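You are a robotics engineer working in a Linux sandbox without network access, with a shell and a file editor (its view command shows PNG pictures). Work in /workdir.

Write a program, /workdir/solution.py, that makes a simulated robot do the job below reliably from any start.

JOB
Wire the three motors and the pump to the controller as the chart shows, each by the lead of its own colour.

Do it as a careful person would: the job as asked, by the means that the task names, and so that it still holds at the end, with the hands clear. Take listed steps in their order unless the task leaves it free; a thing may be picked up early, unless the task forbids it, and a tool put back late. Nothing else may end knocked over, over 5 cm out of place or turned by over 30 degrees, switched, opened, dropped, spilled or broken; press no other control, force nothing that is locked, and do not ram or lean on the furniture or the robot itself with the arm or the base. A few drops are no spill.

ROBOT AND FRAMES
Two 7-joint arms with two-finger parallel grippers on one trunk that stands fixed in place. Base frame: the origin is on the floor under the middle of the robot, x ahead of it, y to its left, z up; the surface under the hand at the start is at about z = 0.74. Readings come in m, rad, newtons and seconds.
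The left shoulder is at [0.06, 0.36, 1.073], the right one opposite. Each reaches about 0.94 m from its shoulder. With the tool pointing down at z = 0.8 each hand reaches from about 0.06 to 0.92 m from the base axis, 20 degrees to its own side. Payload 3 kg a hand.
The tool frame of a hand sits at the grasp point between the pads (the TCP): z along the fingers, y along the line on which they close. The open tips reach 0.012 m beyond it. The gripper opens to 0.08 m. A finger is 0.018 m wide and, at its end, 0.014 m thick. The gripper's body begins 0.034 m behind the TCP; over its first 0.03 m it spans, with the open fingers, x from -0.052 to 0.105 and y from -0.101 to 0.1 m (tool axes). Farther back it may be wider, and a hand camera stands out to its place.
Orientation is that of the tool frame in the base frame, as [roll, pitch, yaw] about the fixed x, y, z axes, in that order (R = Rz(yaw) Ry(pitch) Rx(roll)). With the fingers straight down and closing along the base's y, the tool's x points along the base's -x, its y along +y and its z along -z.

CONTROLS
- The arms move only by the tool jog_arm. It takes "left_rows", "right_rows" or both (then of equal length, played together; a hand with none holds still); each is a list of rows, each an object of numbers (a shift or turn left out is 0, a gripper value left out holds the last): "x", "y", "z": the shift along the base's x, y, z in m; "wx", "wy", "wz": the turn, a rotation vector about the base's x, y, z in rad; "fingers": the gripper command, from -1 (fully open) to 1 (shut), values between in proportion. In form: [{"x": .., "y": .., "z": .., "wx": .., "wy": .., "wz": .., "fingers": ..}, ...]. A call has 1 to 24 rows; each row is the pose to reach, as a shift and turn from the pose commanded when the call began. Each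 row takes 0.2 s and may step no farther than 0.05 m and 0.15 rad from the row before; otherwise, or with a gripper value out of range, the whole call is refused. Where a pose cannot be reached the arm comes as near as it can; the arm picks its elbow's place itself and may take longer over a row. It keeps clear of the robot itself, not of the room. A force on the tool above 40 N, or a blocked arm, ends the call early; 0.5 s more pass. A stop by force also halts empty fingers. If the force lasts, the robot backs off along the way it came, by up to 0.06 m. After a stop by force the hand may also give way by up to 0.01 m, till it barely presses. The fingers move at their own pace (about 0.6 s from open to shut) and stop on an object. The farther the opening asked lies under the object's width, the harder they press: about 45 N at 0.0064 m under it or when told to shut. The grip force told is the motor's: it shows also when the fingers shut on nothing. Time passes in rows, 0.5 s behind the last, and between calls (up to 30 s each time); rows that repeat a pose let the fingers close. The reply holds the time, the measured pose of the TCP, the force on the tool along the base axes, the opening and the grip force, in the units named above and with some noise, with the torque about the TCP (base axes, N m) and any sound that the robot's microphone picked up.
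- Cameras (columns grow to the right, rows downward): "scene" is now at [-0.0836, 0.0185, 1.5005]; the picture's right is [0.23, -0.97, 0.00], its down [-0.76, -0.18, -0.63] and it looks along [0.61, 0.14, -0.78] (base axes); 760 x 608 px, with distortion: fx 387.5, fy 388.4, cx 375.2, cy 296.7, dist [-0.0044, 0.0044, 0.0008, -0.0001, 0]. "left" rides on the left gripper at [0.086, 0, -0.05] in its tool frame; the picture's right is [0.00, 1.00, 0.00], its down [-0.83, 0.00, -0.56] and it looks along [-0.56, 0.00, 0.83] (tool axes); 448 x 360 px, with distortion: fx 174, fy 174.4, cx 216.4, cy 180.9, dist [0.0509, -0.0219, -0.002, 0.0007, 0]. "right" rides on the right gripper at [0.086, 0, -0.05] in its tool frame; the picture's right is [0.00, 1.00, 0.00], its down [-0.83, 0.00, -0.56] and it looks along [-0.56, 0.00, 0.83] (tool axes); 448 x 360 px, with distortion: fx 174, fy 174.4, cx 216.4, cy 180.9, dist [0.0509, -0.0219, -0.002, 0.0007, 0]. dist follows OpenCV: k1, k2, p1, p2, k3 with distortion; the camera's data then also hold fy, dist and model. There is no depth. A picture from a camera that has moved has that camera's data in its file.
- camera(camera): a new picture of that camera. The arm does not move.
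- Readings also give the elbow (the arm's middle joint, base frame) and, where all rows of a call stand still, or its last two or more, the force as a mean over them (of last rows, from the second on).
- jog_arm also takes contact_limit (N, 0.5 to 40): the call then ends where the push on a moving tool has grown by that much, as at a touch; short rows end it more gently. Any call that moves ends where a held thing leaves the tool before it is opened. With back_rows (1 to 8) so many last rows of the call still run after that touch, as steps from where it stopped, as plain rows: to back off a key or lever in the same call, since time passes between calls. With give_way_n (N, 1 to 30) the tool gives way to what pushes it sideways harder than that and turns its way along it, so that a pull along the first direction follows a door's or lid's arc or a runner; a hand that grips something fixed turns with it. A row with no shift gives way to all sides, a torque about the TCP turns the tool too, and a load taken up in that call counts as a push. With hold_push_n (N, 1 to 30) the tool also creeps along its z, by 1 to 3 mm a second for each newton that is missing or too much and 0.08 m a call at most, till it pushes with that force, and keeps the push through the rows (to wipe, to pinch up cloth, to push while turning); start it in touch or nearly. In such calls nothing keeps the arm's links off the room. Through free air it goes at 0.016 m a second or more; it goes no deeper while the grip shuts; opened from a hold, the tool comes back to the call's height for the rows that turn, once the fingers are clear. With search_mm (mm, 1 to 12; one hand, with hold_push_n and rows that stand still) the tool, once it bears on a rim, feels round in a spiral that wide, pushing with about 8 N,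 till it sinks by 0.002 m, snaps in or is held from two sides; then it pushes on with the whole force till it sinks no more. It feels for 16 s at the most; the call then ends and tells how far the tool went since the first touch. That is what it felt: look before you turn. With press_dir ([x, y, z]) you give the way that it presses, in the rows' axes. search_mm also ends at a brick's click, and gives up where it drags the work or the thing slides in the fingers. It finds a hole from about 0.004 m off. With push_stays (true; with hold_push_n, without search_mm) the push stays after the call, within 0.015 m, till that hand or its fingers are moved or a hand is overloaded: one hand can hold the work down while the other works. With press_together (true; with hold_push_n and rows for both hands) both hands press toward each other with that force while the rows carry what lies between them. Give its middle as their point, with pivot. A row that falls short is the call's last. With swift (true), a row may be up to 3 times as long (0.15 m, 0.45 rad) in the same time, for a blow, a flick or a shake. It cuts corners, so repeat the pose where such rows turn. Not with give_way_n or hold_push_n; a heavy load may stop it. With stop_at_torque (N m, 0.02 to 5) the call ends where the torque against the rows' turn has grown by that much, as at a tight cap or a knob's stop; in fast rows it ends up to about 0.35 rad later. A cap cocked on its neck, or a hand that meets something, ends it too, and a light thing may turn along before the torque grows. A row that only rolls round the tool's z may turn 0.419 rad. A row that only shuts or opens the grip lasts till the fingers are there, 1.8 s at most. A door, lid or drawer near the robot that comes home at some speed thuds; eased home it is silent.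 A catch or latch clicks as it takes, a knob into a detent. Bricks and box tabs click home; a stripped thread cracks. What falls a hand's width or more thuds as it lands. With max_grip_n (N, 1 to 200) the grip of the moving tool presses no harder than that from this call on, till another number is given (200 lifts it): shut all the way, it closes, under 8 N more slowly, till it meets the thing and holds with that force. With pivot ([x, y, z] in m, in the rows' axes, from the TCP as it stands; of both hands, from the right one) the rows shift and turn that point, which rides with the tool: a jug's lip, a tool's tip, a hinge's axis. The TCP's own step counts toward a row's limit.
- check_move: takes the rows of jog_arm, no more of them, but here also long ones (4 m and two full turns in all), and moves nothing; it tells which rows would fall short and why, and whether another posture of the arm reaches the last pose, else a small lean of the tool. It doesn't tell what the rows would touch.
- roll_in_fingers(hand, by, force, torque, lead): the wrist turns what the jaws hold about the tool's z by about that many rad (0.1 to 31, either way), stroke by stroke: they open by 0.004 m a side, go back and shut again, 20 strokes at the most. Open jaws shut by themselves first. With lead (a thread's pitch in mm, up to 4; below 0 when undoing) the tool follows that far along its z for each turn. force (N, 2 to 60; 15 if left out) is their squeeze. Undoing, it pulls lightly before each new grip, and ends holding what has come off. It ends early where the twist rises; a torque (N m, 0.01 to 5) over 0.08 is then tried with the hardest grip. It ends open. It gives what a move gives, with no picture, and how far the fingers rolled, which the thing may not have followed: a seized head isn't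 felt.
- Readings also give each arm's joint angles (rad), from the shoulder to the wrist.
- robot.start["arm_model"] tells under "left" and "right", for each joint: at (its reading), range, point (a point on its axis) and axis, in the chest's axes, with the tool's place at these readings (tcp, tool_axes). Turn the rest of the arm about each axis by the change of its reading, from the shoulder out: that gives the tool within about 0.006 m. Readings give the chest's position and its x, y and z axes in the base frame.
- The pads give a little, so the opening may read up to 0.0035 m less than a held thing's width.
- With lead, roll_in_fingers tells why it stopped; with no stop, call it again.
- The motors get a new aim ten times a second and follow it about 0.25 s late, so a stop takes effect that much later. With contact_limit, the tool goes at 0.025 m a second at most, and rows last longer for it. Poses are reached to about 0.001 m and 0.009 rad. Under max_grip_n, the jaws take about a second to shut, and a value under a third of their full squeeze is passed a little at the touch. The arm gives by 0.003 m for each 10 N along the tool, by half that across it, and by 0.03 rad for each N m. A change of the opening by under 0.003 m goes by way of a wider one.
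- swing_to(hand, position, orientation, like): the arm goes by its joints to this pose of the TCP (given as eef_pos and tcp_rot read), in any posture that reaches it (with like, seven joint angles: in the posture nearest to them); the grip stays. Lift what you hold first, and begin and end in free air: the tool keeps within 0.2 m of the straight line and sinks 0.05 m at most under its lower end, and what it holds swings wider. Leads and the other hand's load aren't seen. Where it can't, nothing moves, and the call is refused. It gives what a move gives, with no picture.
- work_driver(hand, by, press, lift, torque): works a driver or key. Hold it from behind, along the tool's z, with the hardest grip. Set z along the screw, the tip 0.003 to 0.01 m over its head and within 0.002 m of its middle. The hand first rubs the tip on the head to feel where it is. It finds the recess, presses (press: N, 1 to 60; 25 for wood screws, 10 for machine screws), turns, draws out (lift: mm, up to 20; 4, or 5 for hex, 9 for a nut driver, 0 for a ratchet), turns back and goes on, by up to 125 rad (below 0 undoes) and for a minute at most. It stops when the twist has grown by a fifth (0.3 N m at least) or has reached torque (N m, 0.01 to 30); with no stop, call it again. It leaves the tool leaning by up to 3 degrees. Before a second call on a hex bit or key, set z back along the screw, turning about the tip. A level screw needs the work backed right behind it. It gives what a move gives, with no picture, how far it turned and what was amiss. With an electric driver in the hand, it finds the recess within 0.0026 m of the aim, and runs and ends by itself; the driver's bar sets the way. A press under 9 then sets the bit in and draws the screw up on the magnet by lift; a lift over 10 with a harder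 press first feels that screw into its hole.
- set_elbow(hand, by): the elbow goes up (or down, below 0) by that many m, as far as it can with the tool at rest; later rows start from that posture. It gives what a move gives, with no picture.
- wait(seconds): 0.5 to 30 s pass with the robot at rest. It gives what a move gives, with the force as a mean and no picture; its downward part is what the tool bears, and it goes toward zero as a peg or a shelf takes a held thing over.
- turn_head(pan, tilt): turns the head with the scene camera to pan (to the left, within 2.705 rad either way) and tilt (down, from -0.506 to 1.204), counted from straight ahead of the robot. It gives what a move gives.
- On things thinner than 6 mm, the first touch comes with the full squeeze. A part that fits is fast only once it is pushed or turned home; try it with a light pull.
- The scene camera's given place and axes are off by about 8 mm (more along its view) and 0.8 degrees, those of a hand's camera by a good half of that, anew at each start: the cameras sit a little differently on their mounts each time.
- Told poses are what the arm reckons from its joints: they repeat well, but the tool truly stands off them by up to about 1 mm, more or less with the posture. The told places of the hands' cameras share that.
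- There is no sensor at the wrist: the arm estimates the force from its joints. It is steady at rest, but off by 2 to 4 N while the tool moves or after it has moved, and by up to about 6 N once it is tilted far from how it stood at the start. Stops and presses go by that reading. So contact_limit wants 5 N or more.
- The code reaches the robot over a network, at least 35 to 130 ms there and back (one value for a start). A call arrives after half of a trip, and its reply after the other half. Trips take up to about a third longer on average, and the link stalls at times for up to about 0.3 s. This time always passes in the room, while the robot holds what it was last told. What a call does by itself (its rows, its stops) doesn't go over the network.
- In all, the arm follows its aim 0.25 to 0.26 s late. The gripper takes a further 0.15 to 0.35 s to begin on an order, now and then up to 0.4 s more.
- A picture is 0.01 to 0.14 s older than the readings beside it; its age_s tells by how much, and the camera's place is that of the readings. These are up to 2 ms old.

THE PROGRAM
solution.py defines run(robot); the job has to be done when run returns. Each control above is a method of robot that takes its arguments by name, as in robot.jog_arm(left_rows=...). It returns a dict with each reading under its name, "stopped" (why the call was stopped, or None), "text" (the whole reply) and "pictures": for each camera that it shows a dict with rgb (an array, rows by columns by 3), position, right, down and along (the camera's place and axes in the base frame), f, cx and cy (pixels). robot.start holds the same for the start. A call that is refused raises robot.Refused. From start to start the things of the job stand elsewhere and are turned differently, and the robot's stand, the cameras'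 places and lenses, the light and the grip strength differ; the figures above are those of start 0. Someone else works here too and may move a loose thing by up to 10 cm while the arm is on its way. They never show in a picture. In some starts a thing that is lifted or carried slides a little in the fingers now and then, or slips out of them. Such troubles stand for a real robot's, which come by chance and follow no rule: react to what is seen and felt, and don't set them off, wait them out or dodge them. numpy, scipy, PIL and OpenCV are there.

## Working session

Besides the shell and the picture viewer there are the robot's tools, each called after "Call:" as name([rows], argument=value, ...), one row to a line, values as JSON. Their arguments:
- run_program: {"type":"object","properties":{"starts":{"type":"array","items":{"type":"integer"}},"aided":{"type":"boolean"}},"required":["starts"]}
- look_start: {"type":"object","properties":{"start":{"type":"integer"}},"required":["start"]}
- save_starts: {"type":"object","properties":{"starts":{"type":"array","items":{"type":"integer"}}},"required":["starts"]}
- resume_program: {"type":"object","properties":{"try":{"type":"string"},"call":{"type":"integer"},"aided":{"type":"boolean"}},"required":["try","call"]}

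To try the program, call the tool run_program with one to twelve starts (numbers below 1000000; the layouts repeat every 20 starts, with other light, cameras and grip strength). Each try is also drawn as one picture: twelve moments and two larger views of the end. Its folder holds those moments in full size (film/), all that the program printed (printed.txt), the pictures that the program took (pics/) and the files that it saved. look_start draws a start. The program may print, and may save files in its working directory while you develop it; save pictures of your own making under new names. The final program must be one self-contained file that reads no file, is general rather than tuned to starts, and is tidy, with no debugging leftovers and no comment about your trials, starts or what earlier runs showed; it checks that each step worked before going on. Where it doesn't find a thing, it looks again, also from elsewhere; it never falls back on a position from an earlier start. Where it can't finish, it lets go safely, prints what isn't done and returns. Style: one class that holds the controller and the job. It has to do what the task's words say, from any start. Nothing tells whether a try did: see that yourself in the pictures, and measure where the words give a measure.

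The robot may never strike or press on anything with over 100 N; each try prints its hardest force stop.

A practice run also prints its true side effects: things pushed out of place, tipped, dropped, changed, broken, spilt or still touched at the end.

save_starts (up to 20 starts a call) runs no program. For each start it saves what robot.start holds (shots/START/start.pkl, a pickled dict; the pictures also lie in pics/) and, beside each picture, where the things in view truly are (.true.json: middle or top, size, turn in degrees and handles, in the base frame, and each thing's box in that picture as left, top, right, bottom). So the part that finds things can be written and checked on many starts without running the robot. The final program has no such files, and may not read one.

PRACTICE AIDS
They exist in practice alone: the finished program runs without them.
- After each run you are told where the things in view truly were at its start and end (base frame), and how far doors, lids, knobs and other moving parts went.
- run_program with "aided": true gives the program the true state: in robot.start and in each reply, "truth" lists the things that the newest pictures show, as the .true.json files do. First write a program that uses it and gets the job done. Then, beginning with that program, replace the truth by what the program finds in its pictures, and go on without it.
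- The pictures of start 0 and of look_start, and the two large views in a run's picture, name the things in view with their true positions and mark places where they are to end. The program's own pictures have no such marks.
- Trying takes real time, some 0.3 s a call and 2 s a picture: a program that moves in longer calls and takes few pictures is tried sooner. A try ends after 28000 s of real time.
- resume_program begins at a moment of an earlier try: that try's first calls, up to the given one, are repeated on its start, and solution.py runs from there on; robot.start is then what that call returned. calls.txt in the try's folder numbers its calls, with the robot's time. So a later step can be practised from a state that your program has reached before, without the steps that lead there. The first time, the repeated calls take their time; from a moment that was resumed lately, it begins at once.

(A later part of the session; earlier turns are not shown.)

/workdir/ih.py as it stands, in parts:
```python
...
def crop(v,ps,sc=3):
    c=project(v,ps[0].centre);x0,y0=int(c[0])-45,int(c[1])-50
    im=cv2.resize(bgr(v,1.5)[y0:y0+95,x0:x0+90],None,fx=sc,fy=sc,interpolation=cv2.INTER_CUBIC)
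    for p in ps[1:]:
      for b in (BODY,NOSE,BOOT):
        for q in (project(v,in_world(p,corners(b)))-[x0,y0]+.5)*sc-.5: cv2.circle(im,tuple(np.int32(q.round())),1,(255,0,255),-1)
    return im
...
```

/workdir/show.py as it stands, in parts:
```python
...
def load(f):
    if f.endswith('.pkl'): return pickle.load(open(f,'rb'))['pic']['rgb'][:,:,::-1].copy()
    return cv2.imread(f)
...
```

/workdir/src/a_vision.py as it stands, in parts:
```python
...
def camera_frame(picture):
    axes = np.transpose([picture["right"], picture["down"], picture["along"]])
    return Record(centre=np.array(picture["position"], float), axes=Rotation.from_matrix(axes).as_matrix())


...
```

Call:
run_program(starts=[240,247,248,250,251,254,255,259,268,271,275,279])

```text
start 240: the program ran to its end; ended at 2055 s after 1122 calls; force stops 2, the hardest at 40 N; side effects: none; picture: runs/065_start240/film.png
truly, at the start (base frame, m): red lead middle [0.493, 0.387, 0.743]; red plug middle [0.436, 0.263, 0.747], turned 170.0 degrees; red plug middle [0.464, 0.244, 0.748], turned 154.0 degrees; blue lead middle [0.591, -0.154, 0.742]; blue plug middle [0.543, -0.019, 0.747], turned 11.0 degrees; blue plug middle [0.587, -0.011, 0.747], turned 11.0 degrees; yellow lead middle [0.548, 0.271, 0.743]; yellow plug middle [0.61, 0.141, 0.747], turned -148.0 degrees; yellow plug middle [0.645, 0.168, 0.747], turned -145.0 degrees; green lead middle [0.41, 0.005, 0.741]; green plug middle [0.465, 0.137, 0.747], turned -32.0 degrees; green plug middle [0.503, 0.114, 0.747], turned -32.0 degrees
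truly, at the end (base frame, m): red lead middle [0.55, 0.256, 0.756]; red plug middle [0.667, 0.127, 0.784], turned -86.0 degrees; red plug middle [0.668, 0.4, 0.785], turned -89.0 degrees; blue lead middle [0.551, 0.146, 0.753]; blue plug middle [0.668, 0.29, 0.785], turned -90.0 degrees; blue plug middle [0.667, 0.055, 0.784], turned -89.0 degrees; yellow lead middle [0.554, 0.052, 0.768]; yellow plug middle [0.667, 0.164, 0.784], turned -89.0 degrees; yellow plug middle [0.668, -0.069, 0.785], turned -92.0 degrees; green lead middle [0.546, -0.038, 0.758]; green plug middle [0.667, 0.091, 0.784], turned -87.0 degrees; green plug middle [0.668, -0.18, 0.785], turned -90.0 degrees

start 247: the program ran to its end; ended at 559 s after 330 calls; force stops 0; side effects: none; picture: runs/065_start247/film.png
truly, at the start (base frame, m): red lead middle [0.563, 0.371, 0.744]; red plug middle [0.482, 0.251, 0.747], turned 155.0 degrees; red plug middle [0.522, 0.236, 0.748], turned 150.0 degrees; blue lead middle [0.533, -0.137, 0.742]; blue plug middle [0.564, 0.006, 0.747], turned -34.0 degrees; blue plug middle [0.601, -0.018, 0.747], turned -34.0 degrees; yellow lead middle [0.529, 0.237, 0.742]; yellow plug middle [0.547, 0.095, 0.747], turned -164.0 degrees; yellow plug middle [0.589, 0.107, 0.747], turned -164.0 degrees; green lead middle [0.443, -0.223, 0.742]; green plug middle [0.468, -0.082, 0.747], turned -19.0 degrees; green plug middle [0.509, -0.096, 0.747], turned -19.0 degrees
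truly, at the end (base frame, m): red lead middle [0.548, 0.214, 0.758]; red plug middle [0.668, 0.079, 0.785], turned -92.0 degrees; red plug middle [0.668, 0.35, 0.785], turned -90.0 degrees; blue lead middle [0.542, 0.113, 0.756]; blue plug middle [0.668, 0.24, 0.785], turned -90.0 degrees; blue plug middle [0.668, 0.006, 0.785], turned -91.0 degrees; yellow lead middle [0.54, -0.007, 0.758]; yellow plug middle [0.668, -0.12, 0.785], turned -90.0 degrees; yellow plug middle [0.668, 0.114, 0.785], turned -90.0 degrees; green lead middle [0.546, -0.094, 0.756]; green plug middle [0.667, 0.042, 0.784], turned -89.0 degrees; green plug middle [0.668, -0.23, 0.785], turned -90.0 degrees

start 248: the program ran to its end; ended at 603 s after 350 calls; force stops 0; side effects: none; picture: runs/065_start248/film.png
truly, at the start (base frame, m): red lead middle [0.493, 0.288, 0.743]; red plug middle [0.406, 0.175, 0.747], turned 151.0 degrees; red plug middle [0.445, 0.153, 0.747], turned 151.0 degrees; blue lead middle [0.528, -0.069, 0.742]; blue plug middle [0.557, 0.071, 0.747], turned -20.0 degrees; blue plug middle [0.598, 0.055, 0.747], turned -21.0 degrees; yellow lead middle [0.562, 0.362, 0.743]; yellow plug middle [0.557, 0.22, 0.747], turned -177.0 degrees; yellow plug middle [0.6, 0.223, 0.747], turned -173.0 degrees; green lead middle [0.436, -0.159, 0.742]; green plug middle [0.432, -0.016, 0.747], turned -7.0 degrees; green plug middle [0.476, -0.021, 0.747], turned -7.0 degrees
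truly, at the end (base frame, m): red lead middle [0.57, 0.264, 0.758]; red plug middle [0.618, 0.128, 0.785], turned 90.0 degrees; red plug middle [0.618, 0.4, 0.785], turned -90.0 degrees; blue lead middle [0.491, 0.176, 0.757]; blue plug middle [0.618, 0.29, 0.785], turned -90.0 degrees; blue plug middle [0.618, 0.056, 0.785], turned -90.0 degrees; yellow lead middle [0.492, 0.052, 0.756]; yellow plug middle [0.618, -0.07, 0.785], turned -90.0 degrees; yellow plug middle [0.618, 0.164, 0.785], turned -90.0 degrees; green lead middle [0.499, -0.045, 0.758]; green plug middle [0.618, 0.092, 0.785], turned -91.0 degrees; green plug middle [0.618, -0.18, 0.785], turned -91.0 degrees

start 250: the program ran to its end; ended at 1250 s after 924 calls; force stops 0; side effects: ts red lead a on the floor; ts red lead b on the floor; picture: runs/065_start250/film.png
truly, at the start (base frame, m): red lead middle [0.64, 0.197, 0.743]; red plug middle [0.555, 0.077, 0.747], turned 151.0 degrees; red plug middle [0.597, 0.065, 0.747], turned 155.0 degrees; blue lead middle [0.741, -0.228, 0.742]; blue plug middle [0.684, -0.107, 0.747], turned 32.0 degrees; blue plug middle [0.721, -0.083, 0.747], turned 32.0 degrees; yellow lead middle [0.698, 0.137, 0.743]; yellow plug middle [0.662, 0.0, 0.747], turned 173.0 degrees; yellow plug middle [0.705, -0.007, 0.747], turned 173.0 degrees; green lead middle [0.601, -0.214, 0.742]; green plug middle [0.581, -0.073, 0.747], turned -1.0 degrees; green plug middle [0.625, -0.073, 0.747], turned -1.0 degrees
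truly, at the end (base frame, m): red lead middle [0.373, 0.255, 0.005]; red plug middle [0.5, 0.167, 0.007], turned 42.0 degrees; red plug middle [0.444, 0.147, 0.007], turned 53.0 degrees; blue lead middle [0.643, 0.089, 0.758]; blue plug middle [0.768, 0.19, 0.785], turned -90.0 degrees; blue plug middle [0.768, -0.044, 0.786], turned -90.0 degrees; yellow lead middle [0.642, -0.053, 0.758]; yellow plug middle [0.768, -0.17, 0.785], turned -90.0 degrees; yellow plug middle [0.768, 0.064, 0.785], turned -90.0 degrees; green lead middle [0.646, -0.143, 0.758]; green plug middle [0.768, -0.008, 0.786], turned -89.0 degrees; green plug middle [0.768, -0.28, 0.785], turned -91.0 degrees
Not done: a red socket has no plug in it.
Not done: a red socket has no plug in it.

start 251: the program ran to its end; ended at 1002 s after 574 calls; force stops 0; side effects: none; picture: runs/065_start251/film.png
truly, at the start (base frame, m): red lead middle [0.368, 0.267, 0.742]; red plug middle [0.36, 0.124, 0.747], turned -174.0 degrees; red plug middle [0.404, 0.129, 0.747], turned -174.0 degrees; blue lead middle [0.419, -0.137, 0.742]; blue plug middle [0.457, 0.001, 0.747], turned -24.0 degrees; blue plug middle [0.497, -0.017, 0.747], turned -24.0 degrees; yellow lead middle [0.432, 0.352, 0.742]; yellow plug middle [0.474, 0.215, 0.747], turned -154.0 degrees; yellow plug middle [0.513, 0.234, 0.747], turned -154.0 degrees; green lead middle [0.471, -0.07, 0.747]; green plug middle [0.451, 0.069, 0.747], turned -4.0 degrees; green plug middle [0.495, 0.065, 0.747], turned -4.0 degrees
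truly, at the end (base frame, m): red lead middle [0.447, 0.264, 0.758]; red plug middle [0.568, 0.128, 0.785], turned -91.0 degrees; red plug middle [0.568, 0.4, 0.785], turned -89.0 degrees; blue lead middle [0.458, 0.168, 0.763]; blue plug middle [0.568, 0.056, 0.786], turned -90.0 degrees; blue plug middle [0.568, 0.29, 0.785], turned -90.0 degrees; yellow lead middle [0.441, 0.056, 0.756]; yellow plug middle [0.568, -0.07, 0.785], turned -90.0 degrees; yellow plug middle [0.568, 0.164, 0.784], turned -90.0 degrees; green lead middle [0.474, -0.04, 0.759]; green plug middle [0.568, -0.18, 0.785], turned -91.0 degrees; green plug middle [0.568, 0.091, 0.785], turned -88.0 degrees

start 254: the program ran to its end; ended at 1024 s after 532 calls; force stops 0; side effects: none; picture: runs/065_start254/film.png
truly, at the start (base frame, m): red lead middle [0.543, 0.232, 0.742]; red plug middle [0.532, 0.09, 0.747], turned -175.0 degrees; red plug middle [0.576, 0.093, 0.747], turned -175.0 degrees; blue lead middle [0.656, -0.308, 0.742]; blue plug middle [0.645, -0.165, 0.747], turned -4.0 degrees; blue plug middle [0.689, -0.168, 0.747], turned -4.0 degrees; yellow lead middle [0.618, 0.136, 0.742]; yellow plug middle [0.563, 0.002, 0.747], turned 173.0 degrees; yellow plug middle [0.607, -0.003, 0.747], turned 173.0 degrees; green lead middle [0.515, -0.334, 0.742]; green plug middle [0.514, -0.191, 0.747], turned -9.0 degrees; green plug middle [0.558, -0.197, 0.747], turned -9.0 degrees
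truly, at the end (base frame, m): red lead middle [0.596, 0.113, 0.76]; red plug middle [0.717, -0.022, 0.786], turned -88.0 degrees; red plug middle [0.718, 0.25, 0.785], turned -89.0 degrees; blue lead middle [0.617, -0.007, 0.762]; blue plug middle [0.718, -0.094, 0.785], turned -90.0 degrees; blue plug middle [0.718, 0.14, 0.785], turned -90.0 degrees; yellow lead middle [0.592, -0.092, 0.756]; yellow plug middle [0.718, -0.22, 0.785], turned -90.0 degrees; yellow plug middle [0.718, 0.014, 0.785], turned -90.0 degrees; green lead middle [0.597, -0.192, 0.756]; green plug middle [0.717, -0.057, 0.784], turned -92.0 degrees; green plug middle [0.718, -0.33, 0.785], turned -90.0 degrees

start 255: the program ran to its end; ended at 1086 s after 637 calls; force stops 0; side effects: none; picture: runs/065_start255/film.png
truly, at the start (base frame, m): red lead middle [0.5, 0.264, 0.743]; red plug middle [0.472, 0.129, 0.747], turned -173.0 degrees; red plug middle [0.519, 0.118, 0.747], turned 178.0 degrees; blue lead middle [0.566, -0.084, 0.742]; blue plug middle [0.596, 0.057, 0.747], turned -15.0 degrees; blue plug middle [0.635, 0.038, 0.747], turned -18.0 degrees; yellow lead middle [0.466, 0.324, 0.744]; yellow plug middle [0.537, 0.205, 0.749], turned -139.0 degrees; yellow plug middle [0.574, 0.223, 0.747], turned -144.0 degrees; green lead middle [0.501, -0.153, 0.743]; green plug middle [0.491, -0.01, 0.747], turned 1.0 degrees; green plug middle [0.513, -0.013, 0.747], turned 2.0 degrees
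truly, at the end (base frame, m): red lead middle [0.604, 0.296, 0.764]; red plug middle [0.668, 0.128, 0.785], turned 90.0 degrees; red plug middle [0.668, 0.4, 0.785], turned -90.0 degrees; blue lead middle [0.571, 0.122, 0.761]; blue plug middle [0.668, 0.056, 0.785], turned -90.0 degrees; blue plug middle [0.668, 0.29, 0.785], turned -89.0 degrees; yellow lead middle [0.545, 0.067, 0.755]; yellow plug middle [0.667, -0.07, 0.784], turned -90.0 degrees; yellow plug middle [0.667, 0.164, 0.785], turned -89.0 degrees; green lead middle [0.547, -0.044, 0.756]; green plug middle [0.667, 0.092, 0.784], turned -90.0 degrees; green plug middle [0.668, -0.18, 0.785], turned -91.0 degrees

start 259: the program ran to its end; ended at 1176 s after 651 calls; force stops 0; side effects: none; picture: runs/065_start259/film.png
truly, at the start (base frame, m): red lead middle [0.522, 0.223, 0.742]; red plug middle [0.454, 0.097, 0.747], turned 160.0 degrees; red plug middle [0.496, 0.082, 0.747], turned 160.0 degrees; blue lead middle [0.624, -0.187, 0.742]; blue plug middle [0.57, -0.061, 0.747], turned 27.0 degrees; blue plug middle [0.609, -0.041, 0.747], turned 27.0 degrees; yellow lead middle [0.661, 0.158, 0.769]; yellow plug middle [0.586, 0.044, 0.747], turned 160.0 degrees; yellow plug middle [0.628, 0.029, 0.747], turned 160.0 degrees; green lead middle [0.415, -0.124, 0.742]; green plug middle [0.439, 0.017, 0.747], turned -19.0 degrees; green plug middle [0.481, 0.003, 0.747], turned -19.0 degrees
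truly, at the end (base frame, m): red lead middle [0.549, 0.163, 0.755]; red plug middle [0.668, 0.028, 0.785], turned -91.0 degrees; red plug middle [0.668, 0.299, 0.785], turned -89.0 degrees; blue lead middle [0.541, 0.061, 0.757]; blue plug middle [0.668, 0.19, 0.785], turned -90.0 degrees; blue plug middle [0.667, -0.045, 0.784], turned -89.0 degrees; yellow lead middle [0.551, -0.075, 0.755]; yellow plug middle [0.668, -0.17, 0.785], turned -90.0 degrees; yellow plug middle [0.667, 0.064, 0.784], turned -89.0 degrees; green lead middle [0.549, -0.13, 0.763]; green plug middle [0.668, -0.008, 0.786], turned -90.0 degrees; green plug middle [0.668, -0.28, 0.785], turned -91.0 degrees

start 268: the program ran to its end; ended at 704 s after 388 calls; force stops 0; side effects: none; picture: runs/065_start268/film.png
truly, at the start (base frame, m): red lead middle [0.493, 0.288, 0.743]; red plug middle [0.406, 0.175, 0.747], turned 151.0 degrees; red plug middle [0.445, 0.153, 0.747], turned 151.0 degrees; blue lead middle [0.528, -0.069, 0.742]; blue plug middle [0.557, 0.071, 0.747], turned -20.0 degrees; blue plug middle [0.598, 0.055, 0.747], turned -21.0 degrees; yellow lead middle [0.562, 0.362, 0.743]; yellow plug middle [0.557, 0.22, 0.747], turned -177.0 degrees; yellow plug middle [0.6, 0.223, 0.747], turned -173.0 degrees; green lead middle [0.436, -0.159, 0.742]; green plug middle [0.432, -0.016, 0.747], turned -7.0 degrees; green plug middle [0.476, -0.021, 0.747], turned -7.0 degrees
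truly, at the end (base frame, m): red lead middle [0.57, 0.266, 0.758]; red plug middle [0.618, 0.128, 0.785], turned 90.0 degrees; red plug middle [0.618, 0.4, 0.785], turned -90.0 degrees; blue lead middle [0.491, 0.177, 0.757]; blue plug middle [0.618, 0.29, 0.785], turned -90.0 degrees; blue plug middle [0.618, 0.056, 0.786], turned -91.0 degrees; yellow lead middle [0.492, 0.051, 0.755]; yellow plug middle [0.618, -0.07, 0.785], turned -90.0 degrees; yellow plug middle [0.618, 0.164, 0.785], turned -90.0 degrees; green lead middle [0.498, -0.048, 0.758]; green plug middle [0.615, 0.093, 0.786], turned -92.0 degrees; green plug middle [0.618, -0.18, 0.785], turned -91.0 degrees

start 271: the program ran to its end; ended at 1832 s after 1200 calls; force stops 0; side effects: ts green lead a on the floor; ts green lead b on the floor; picture: runs/065_start271/film.png
truly, at the start (base frame, m): red lead middle [0.368, 0.267, 0.742]; red plug middle [0.36, 0.124, 0.747], turned -174.0 degrees; red plug middle [0.404, 0.129, 0.747], turned -174.0 degrees; blue lead middle [0.419, -0.137, 0.742]; blue plug middle [0.457, 0.001, 0.747], turned -24.0 degrees; blue plug middle [0.497, -0.017, 0.747], turned -24.0 degrees; yellow lead middle [0.432, 0.352, 0.742]; yellow plug middle [0.474, 0.215, 0.747], turned -154.0 degrees; yellow plug middle [0.513, 0.234, 0.747], turned -154.0 degrees; green lead middle [0.471, -0.07, 0.747]; green plug middle [0.451, 0.069, 0.747], turned -4.0 degrees; green plug middle [0.495, 0.065, 0.747], turned -4.0 degrees
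truly, at the end (base frame, m): red lead middle [0.447, 0.262, 0.758]; red plug middle [0.568, 0.128, 0.785], turned -91.0 degrees; red plug middle [0.568, 0.399, 0.785], turned -89.0 degrees; blue lead middle [0.444, 0.166, 0.765]; blue plug middle [0.568, 0.056, 0.785], turned 89.0 degrees; blue plug middle [0.568, 0.29, 0.785], turned -90.0 degrees; yellow lead middle [0.44, 0.05, 0.76]; yellow plug middle [0.568, -0.07, 0.785], turned -90.0 degrees; yellow plug middle [0.567, 0.164, 0.784], turned -89.0 degrees; green lead middle [0.381, 0.291, 0.005]; green plug middle [0.31, 0.395, 0.007], turned 27.0 degrees; green plug middle [0.251, 0.294, 0.007], turned 86.0 degrees
Not done: a green socket has no plug in it.
Not done: a green socket has no plug in it.

start 275: the program ran to its end; ended at 749 s after 432 calls; force stops 1, the hardest at 40 N; side effects: none; picture: runs/065_start275/film.png
truly, at the start (base frame, m): red lead middle [0.5, 0.264, 0.743]; red plug middle [0.472, 0.129, 0.747], turned -173.0 degrees; red plug middle [0.519, 0.118, 0.747], turned 178.0 degrees; blue lead middle [0.566, -0.084, 0.742]; blue plug middle [0.596, 0.057, 0.747], turned -15.0 degrees; blue plug middle [0.635, 0.038, 0.747], turned -18.0 degrees; yellow lead middle [0.466, 0.324, 0.744]; yellow plug middle [0.537, 0.205, 0.749], turned -139.0 degrees; yellow plug middle [0.574, 0.223, 0.747], turned -144.0 degrees; green lead middle [0.501, -0.153, 0.743]; green plug middle [0.491, -0.01, 0.747], turned 1.0 degrees; green plug middle [0.513, -0.013, 0.747], turned 2.0 degrees; wiring chart middle [0.947, 0.058, 0.873], turned -100.0 degrees
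truly, at the end (base frame, m): red lead middle [0.548, 0.271, 0.757]; red plug middle [0.668, 0.128, 0.785], turned -90.0 degrees; red plug middle [0.668, 0.4, 0.785], turned -89.0 degrees; blue lead middle [0.54, 0.177, 0.759]; blue plug middle [0.668, 0.29, 0.785], turned -90.0 degrees; blue plug middle [0.668, 0.056, 0.786], turned -90.0 degrees; yellow lead middle [0.54, 0.052, 0.757]; yellow plug middle [0.667, -0.069, 0.785], turned -92.0 degrees; yellow plug middle [0.668, 0.164, 0.785], turned -91.0 degrees; green lead middle [0.547, -0.042, 0.756]; green plug middle [0.667, 0.093, 0.784], turned -93.0 degrees; green plug middle [0.668, -0.18, 0.785], turned -91.0 degrees

start 279: the program ran to its end; ended at 629 s after 361 calls; force stops 0; side effects: none; picture: runs/065_start279/film.png
truly, at the start (base frame, m): red lead middle [0.522, 0.223, 0.742]; red plug middle [0.454, 0.097, 0.747], turned 160.0 degrees; red plug middle [0.496, 0.082, 0.747], turned 160.0 degrees; blue lead middle [0.624, -0.187, 0.742]; blue plug middle [0.57, -0.061, 0.747], turned 27.0 degrees; blue plug middle [0.609, -0.041, 0.747], turned 27.0 degrees; yellow lead middle [0.661, 0.158, 0.769]; yellow plug middle [0.586, 0.044, 0.747], turned 160.0 degrees; yellow plug middle [0.628, 0.029, 0.747], turned 160.0 degrees; green lead middle [0.415, -0.124, 0.742]; green plug middle [0.439, 0.017, 0.747], turned -19.0 degrees; green plug middle [0.481, 0.003, 0.747], turned -19.0 degrees
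truly, at the end (base frame, m): red lead middle [0.545, 0.162, 0.762]; red plug middle [0.667, 0.029, 0.786], turned -92.0 degrees; red plug middle [0.667, 0.3, 0.786], turned -88.0 degrees; blue lead middle [0.544, 0.085, 0.755]; blue plug middle [0.668, 0.19, 0.784], turned -90.0 degrees; blue plug middle [0.668, -0.044, 0.784], turned -90.0 degrees; yellow lead middle [0.55, -0.05, 0.757]; yellow plug middle [0.668, -0.17, 0.785], turned -90.0 degrees; yellow plug middle [0.668, 0.064, 0.785], turned 90.0 degrees; green lead middle [0.546, -0.144, 0.761]; green plug middle [0.668, -0.008, 0.786], turned -90.0 degrees; green plug middle [0.668, -0.28, 0.785], turned -90.0 degrees
```

```bash
cd /workdir && ls runs/064_start257/pics | grep png | head -22 | tr '\n' ' '; python3 - <<'E'
from PIL import Image
import glob
ims=[]
for r in ('257','243'):
    f=[p for p in sorted(glob.glob(f'runs/064_start{r}/pics/*_right.png'))]
    ims.append(Image.open(f[5]).rotate(180).resize((896,720),Image.LANCZOS).crop((130,100,770,560)))
o=Image.new('RGB',(1280,460))
for i,m in enumerate(ims): o.paste(m,(640*i,0))
o.save('v/z.png')
E
```

```text
000_left.png 000_right.png 000_scene.png 009_left.png 018_right.png 026_right.png 031_right.png 036_right.png 041_right.png 045_right.png 048_right.png 053_left.png 059_left.png 064_left.png 069_left.png 075_left.png 078_left.png 085_left.png 093_right.png 101_right.png 106_right.png 118_right.png 
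```

View /workdir/v/z.png

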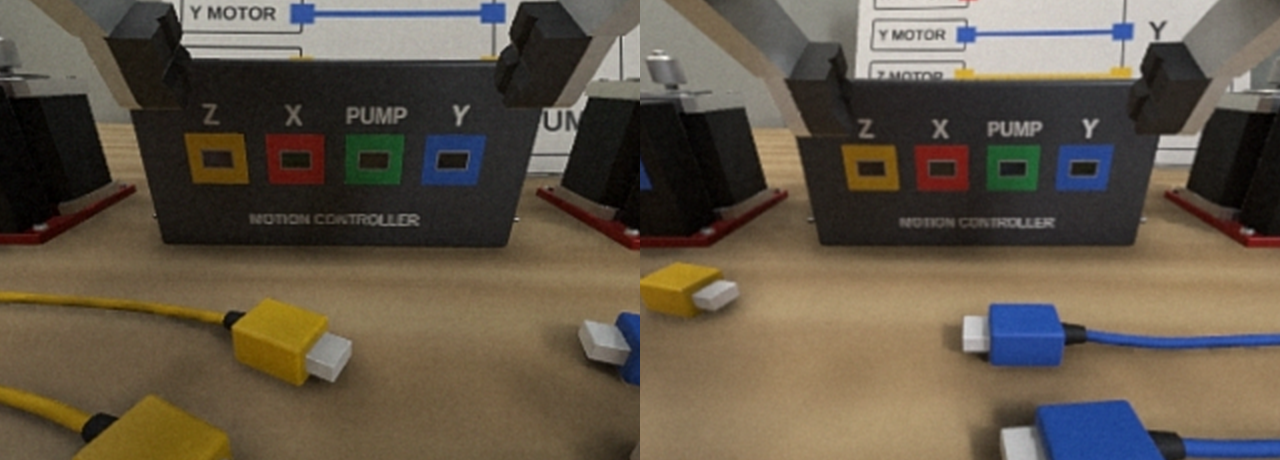

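View /workdir/runs/065_start250/film.png

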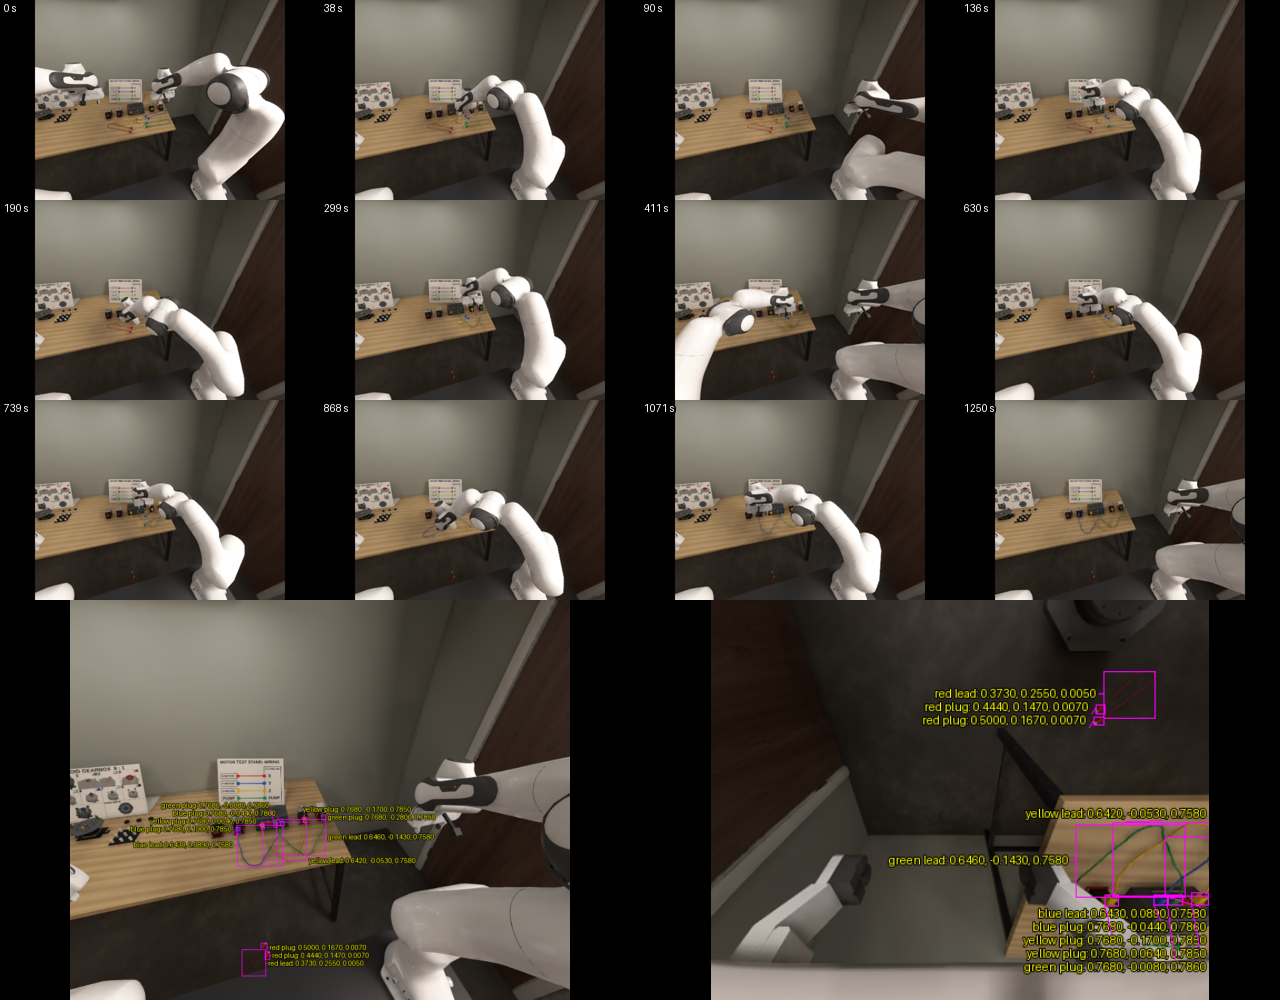

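```bash
cd /workdir; cat pv.py; echo ----; cat ov.py; echo; for r in 250 271 268; do ls runs/065_start$r/pics | grep png | sed 's/_right.png/R/;s/_left.png/L/' | tr '\n' ' '; echo; done
```

```text
# pictures by call number:  pv.py [scale] run:lo:hi ...
from ov import *
args=sys.argv[1:];sc=float(args.pop(0)) if ':' not in args[0] else 1
ims=[]
for a in args:
    run,lo,hi=a.split(':');w,D,F=load_run(run)
    for n in sorted(F):
        if int(lo)<=n<=int(hi):
            v=view_of(w,F[n]);im=bgr(v,.6/np.median(v.rgb[...,0]))
            if sc>1: im=im[200:340,146:286]
            im=cv2.resize(im,None,fx=sc,fy=sc,interpolation=cv2.INTER_CUBIC if sc>1 else cv2.INTER_AREA);cv2.putText(im,run[9:]+' #%d'%n,(3,14),0,.45,(255,0,255),1);ims.append(im)
mont(ims,min(len(ims),10 if 1<sc<1.5 else 4));print(len(ims))
----
# top-down montage of the survey views of a run:  ov.py run [first last]
from off import *
import re
def load_run(run):
    D=pickle.load(open(f'runs/{run}/data.pkl','rb'));w=fake();w.mount=D['mount'];w.balance=D['balance'];w.stand=D['stand'];w.sockets=D['sockets'];w.set_stand()
    cams=[int(l.split()[0]) for l in open(f'runs/{run}/calls.txt') if 'camera' in l]
    first=int(open(f'runs/{run}/calls.txt').readline().split()[0])
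    F=sorted(glob.glob(f'runs/{run}/pics/*.png'),key=lambda f:int(os.path.basename(f).split('_')[0]))
    n=len(open(f'runs/{run}/calls.txt').readlines())+first-1-int(re.search(r'#(\d+) end',open(f'runs/{run}/printed.txt').read())[1])
    return w,D,dict(zip([c-n for c in cams if c>n][::-1],F[::-1]))
if __name__=='__main__':
  ims=[]
  for arg in sys.argv[1:]:
    run,*rng=arg.split(':');lo,hi=(list(map(int,rng))+[0,9999][len(rng):])
    w,D,F=load_run(run);res=.002
    G=in_world(w.stand,np.stack(np.meshgrid(np.arange(.07,-.32,-res),np.arange(.40,-.40,-res),[.004],indexing='ij'),-1)[:,:,0])
    for m in D['marks']:
        n=min(k for k in F if k>m)
        if not lo<=n<=hi: continue
        v=view_of(w,F[n]);im=sample(bgr(v,.62/np.median(v.rgb[...,0])),project(v,G));cv2.putText(im,run[9:]+' #'+str(n),(3,185),0,.45,(255,0,255),1);ims.append(im)
  mont(ims,3);print(len(ims))

000L 000R 000_scene.png 006L 011R 016R 019R 029R 033R 036R 042R 047L 051L 056L 059L 063L 066L 070L 078R 087R 090R 105R 111R 119R 126R 138R 141R 154R 158R 173R 177R 184R 196R 208R 211R 215R 218R 221R 224R 229R 235L 243L 246L 258L 262L 265L 270L 276L 279L 282L 286L 292L 295L 300L 303L 306L 312L 315L 318L 323L 329L 333L 336L 339L 342L 347L 353L 356L 359L 362L 366L 372L 375L 378L 381L 385L 388L 393L 399L 402L 406L 409L 412L 417L 421L 425R 430R 435R 439R 443R 446R 451R 455R 460R 463R 468R 472R 477R 480R 485R 488R 491R 494R 498R 502R 505R 508R 511R 515R 520R 523R 527R 530R 535R 538R 543R 546R 549R 554R 559R 562R 565R 570R 584R 587R 590R 593R 598R 601R 604R 608L 615L 624L 637L 641L 646L 649L 652L 655L 660L 666R 676R 680R 692R 697R 702R 706R 710R 714R 717R 720R 724R 727R 731R 734R 737R 740R 745R 750R 757L 772R 775R 781R 784R 789R 793R 796R 799R 802R 806R 811R 816R 819R 822R 825R 829R 832R 836R 839R 844R 847R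 850R 853R 857R 860R 865R 869R 872R 875R 878R 884R 889R 892R 895R 898R 901R 904R 909R 914R 919R 922R 925R 928R 931R 937L 940L 943L 946L 949L 952L 955L 959L 962L 965L 968L 972L 975L 978L 981L 
000L 000R 000_scene.png 005L 011R 018L 023R 028R 033R 038R 041R 045R 050R 056L 060L 064L 070L 076L 082L 086L 092L 1005R 1009R 1012R 1015R 1020R 1025R 1030R 1033R 1037R 1040R 1045R 1050R 1053R 1057R 1063R 1066R 106L 1070R 1073R 1076R 1079R 1083R 1086R 1090R 1093R 1096R 1099R 1104R 1108R 1113R 1117R 1122R 1125R 1128R 1131R 1135R 1140R 1143R 1146R 1149R 114R 1153R 1156R 1161R 1165R 1168R 1171R 1174R 1177R 1180R 1185L 1217R 121R 1222R 1226R 1230R 1234R 1238R 123R 1241R 1245R 1248R 1251R 1255R 1258R 1263R 1266R 137R 142R 150R 155R 164R 173L 183L 186L 201L 207L 214L 219L 233L 238L 245L 251L 263L 279R 285R 288R 293R 296R 299R 305L 337R 342R 345R 348R 352R 355R 359R 365L 369L 375L 386L 398L 406L 412L 421L 429L 433L 438L 454L 465R 468R 472R 476R 479R 482R 488L 512R 515R 520R 524R 528R 532R 536R 541L 550L 554L 565L 570L 573L 577L 582L 585L 589L 595R 602R 611R 623R 628R 633R 638R 643R 648R 651R 654R 662R 665R 675R 679R 684R 687R 690R 694R 698R 702R 705R 709R 713R 716R 719R 722R 725R 728R 731R 734R 738R 741R 744R 749R 752R 755R 758R 763R 768R 776L 807R 810R 814R 817R 820R 824R 827R 830R 834R 838R 842R 847R 850R 853R 856R 860R 863R 868R 871R 874R 877R 880R 884R 888R 893R 898R 902R 905R 908R 911R 915R 918R 922R 927R 930R 934R 938R 941R 946R 949R 952R 955R 958R 961R 964R 968R 973R 976R 980L 
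000L 000R 000_scene.png 005L 013R 016R 020R 026R 030R 033R 037R 042L 046L 049L 053L 059L 062L 066L 074R 082R 085R 095R 098R 104R 109R 121R 132R 141L 147L 149L 166L 172L 190L 198R 205R 216R 229R 234R 242R 247R 261R 270L 278L 281L 296L 306L 320L 335L 342L 358L 367L 376L 386L 398L 403L 411L 414L 426R 430R 435L 
```

```bash
cd /workdir && cat > rv.py <<'E'
# raw pictures by file number: rv.py scale run:lo:hi
import sys,glob,os,cv2,numpy as np,json
sc=float(sys.argv[1]);ims=[]
for a in sys.argv[2:]:
    run,lo,hi=a.split(':')
    F=sorted(glob.glob(f'runs/{run}/pics/*.png'),key=lambda f:int(os.path.basename(f).split('_')[0]))[3:]
    cams=[l.split()[:2] for l in open(f'runs/{run}/calls.txt') if 'camera' in l]
    for f,c in zip(F,cams):
        n=int(c[0])
        if int(lo)<=n<=int(hi):
            im=cv2.imread(f)[::-1,::-1].astype(float);im=np.uint8(np.clip(im*140/np.percentile(im[...,2],70),0,255))
            im=cv2.resize(im,None,fx=sc,fy=sc,interpolation=cv2.INTER_AREA)
            j=json.load(open(f[:-4]+'.json'))
            cv2.putText(im,'#%d %ss %s %s'%(n,c[1][:-2],os.path.basename(f).split('_')[1][0],np.round(j['position'],2)),(3,14),0,.42,(255,0,255),1);ims.append(im)
k=int(1400/ims[0].shape[1])
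while len(ims)%k: ims.append(ims[0]*0)
cv2.imwrite('v/z.png',np.vstack([np.hstack(ims[i:i+k]) for i in range(0,len(ims),k)]))
E
python3 rv.py .75 065_start250:62:190
```

```text
(no output)
```

View /workdir/v/z.png

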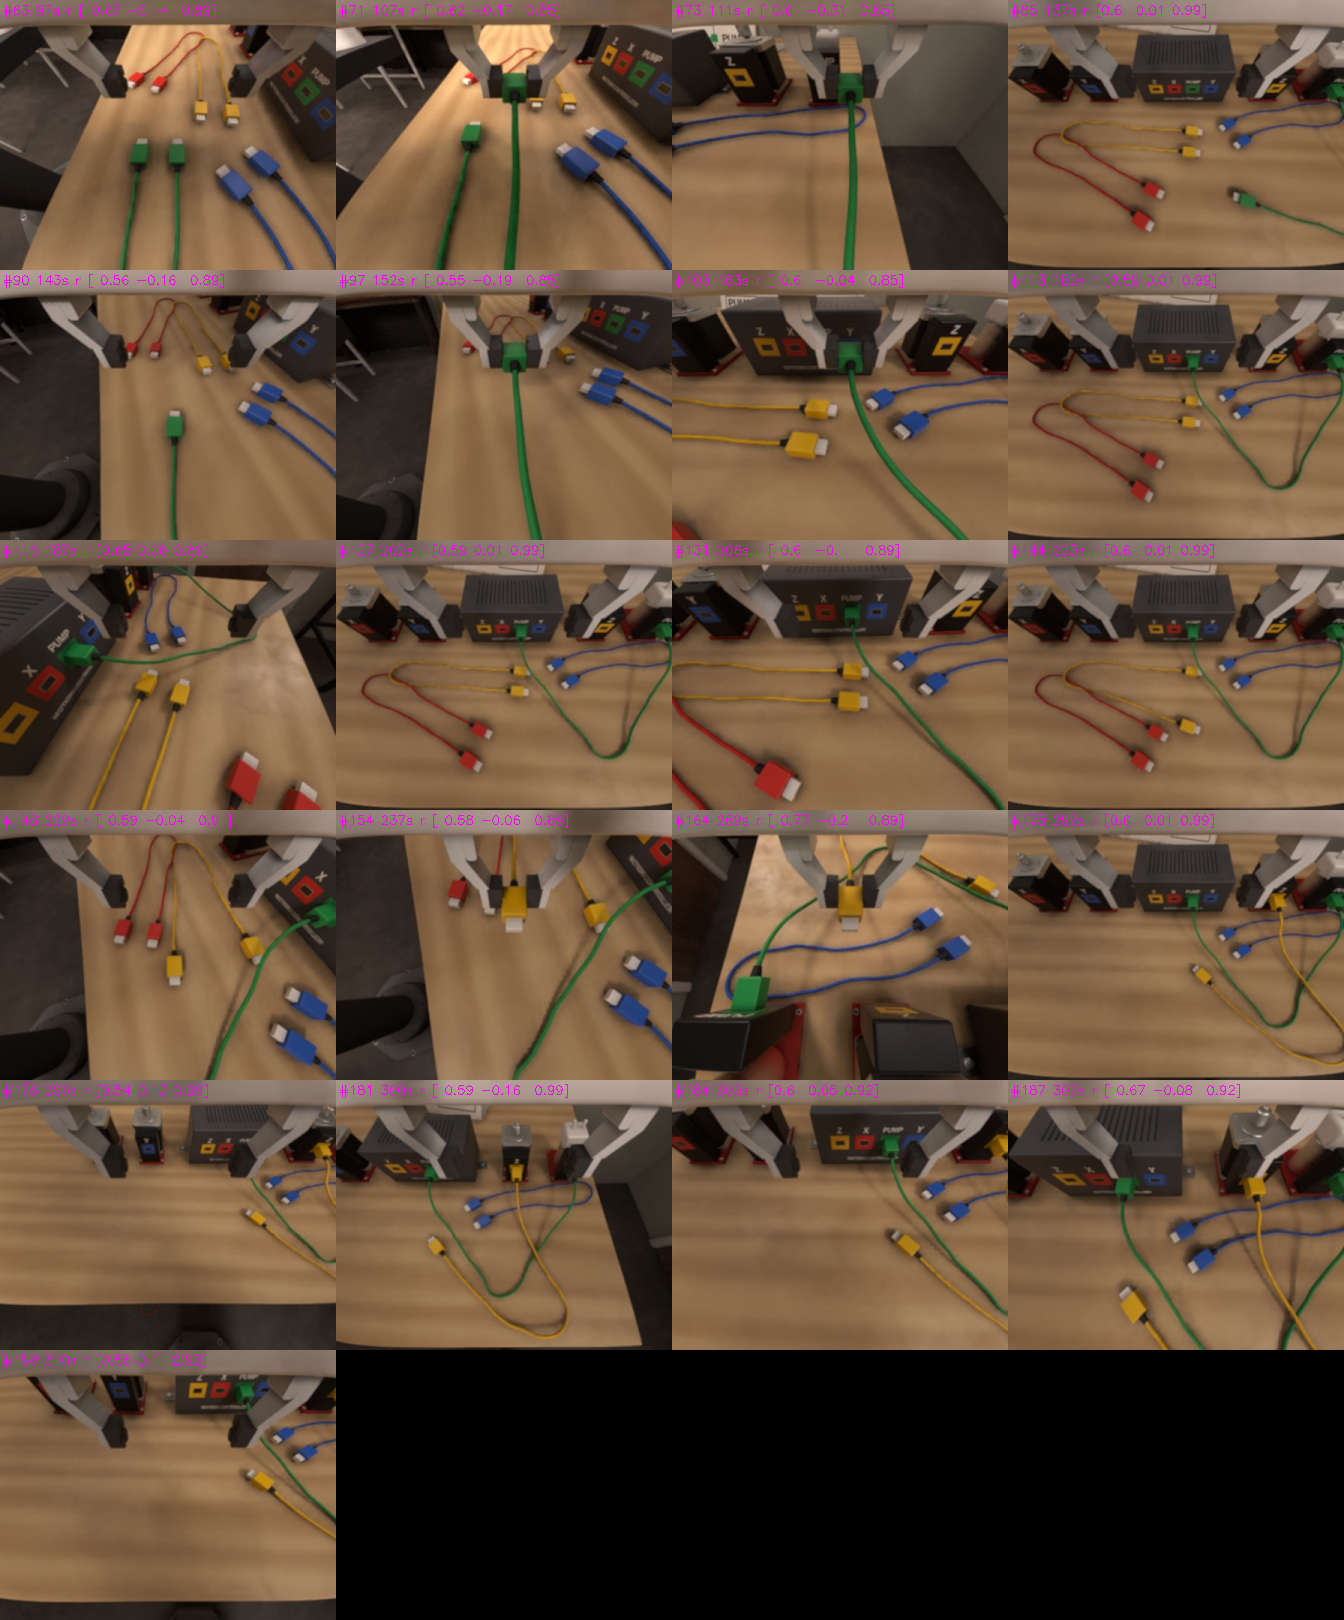

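```bash
cd /workdir && python3 - <<'E'
import cv2,glob,os,numpy as np
run='065_start250'
F=sorted(glob.glob(f'runs/{run}/pics/*.png'),key=lambda f:int(os.path.basename(f).split('_')[0]))[3:]
cams=[int(l.split()[0]) for l in open(f'runs/{run}/calls.txt') if 'camera' in l]
D=dict(zip(cams,F));print(cams[:20])
ims=[]
for n,(x,y) in ((cams[14],(85,180)),(144,(85,180)),(148,(230,50))):
    im=cv2.imread(D[n])[::-1,::-1];ims.append(cv2.resize(np.uint8(np.clip(im[y-40:y+40,x-40:x+40]*1.4,0,255)),None,fx=5.5,fy=5.5,interpolation=cv2.INTER_CUBIC))
cv2.imwrite('v/y.png',np.hstack(ims))
E
sed -n 150,166p runs/065_start250/calls.txt | tr '\n' ';'; python3 rv.py .52 065_start271:60:330; cat off.py
```

```text
[5, 9, 13, 16, 23, 26, 29, 34, 38, 41, 45, 48, 51, 54, 57, 63, 71, 73, 85, 90]
150 232.6 s wait;151 234.6 s jog_arm;152 235.7 s jog_arm;153 237.3 s jog_arm;154 237.3 s camera;155 239.6 s jog_arm;156 253.3 s jog_arm;157 258.2 s jog_arm;158 260.4 s jog_arm;159 262.9 s jog_arm;160 264.0 s wait;161 267.9 s jog_arm;162 269.0 s wait;163 269.7 s jog_arm;164 269.8 s camera;165 271.8 s jog_arm;166 273.7 s jog_arm;import glob,json,pickle,sys,os,time
exec(open('src/a_vision.py').read()+open('src/b_control.py').read()+(open('src/c_job.py').read() if os.path.exists('src/c_job.py') else ''))
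np.set_printoptions(precision=4,suppress=True,linewidth=200)
def loadpic(f):
    p=json.load(open(f[:-4]+'.json')); p['rgb']=cv2.imread(f)[:,:,::-1].copy(); return p
class Fake:
    def __init__(s): s.start=pickle.load(open('shots/0/start.pkl','rb')); s.pic=None
    def camera(s,camera): return {'pictures':{camera:s.pic},'text':''}
def fake():
    return Wiring(Fake())
def view_of(w,f,cam=None):
    w.robot.pic=loadpic(f) if isinstance(f,str) else f
    h=cam or f[:-4].split('_')[-1];w.camera[h]=carried(camera_frame(w.robot.pic),w.tool(h),ORIGIN)
    return w.look(h)
def files(run,cam): return sorted(glob.glob(f'runs/{run}/pics/*_{cam}.png'),key=lambda f:int(os.path.basename(f).split('_')[0]))
def mont(ims,nc,name='v/z.png'):
    H=max(i.shape[0] for i in ims);W=max(i.shape[1] for i in ims);nr=(len(ims)+nc-1)//nc
    o=np.zeros((H*nr,W*nc,3),np.uint8)
    for k,i in enumerate(ims): o[k//nc*H:k//nc*H+i.shape[0],k%nc*W:k%nc*W+i.shape[1]]=i
    cv2.imwrite(name,o)
def bgr(v,g=1.3): return np.uint8(np.clip(v.rgb[...,::-1]*255*g,0,255)).copy()
def layimg(v):
    L=v.layers;C=dict(red=(0,0,255),blue=(255,0,0),green=(0,200,0),yellow=(0,230,230),pale=(255,255,255),dark=(90,0,90),wood=(60,80,100))
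    return np.uint8(np.clip(sum(L[k][...,None]*np.array(c) for k,c in C.items()),0,255))
```

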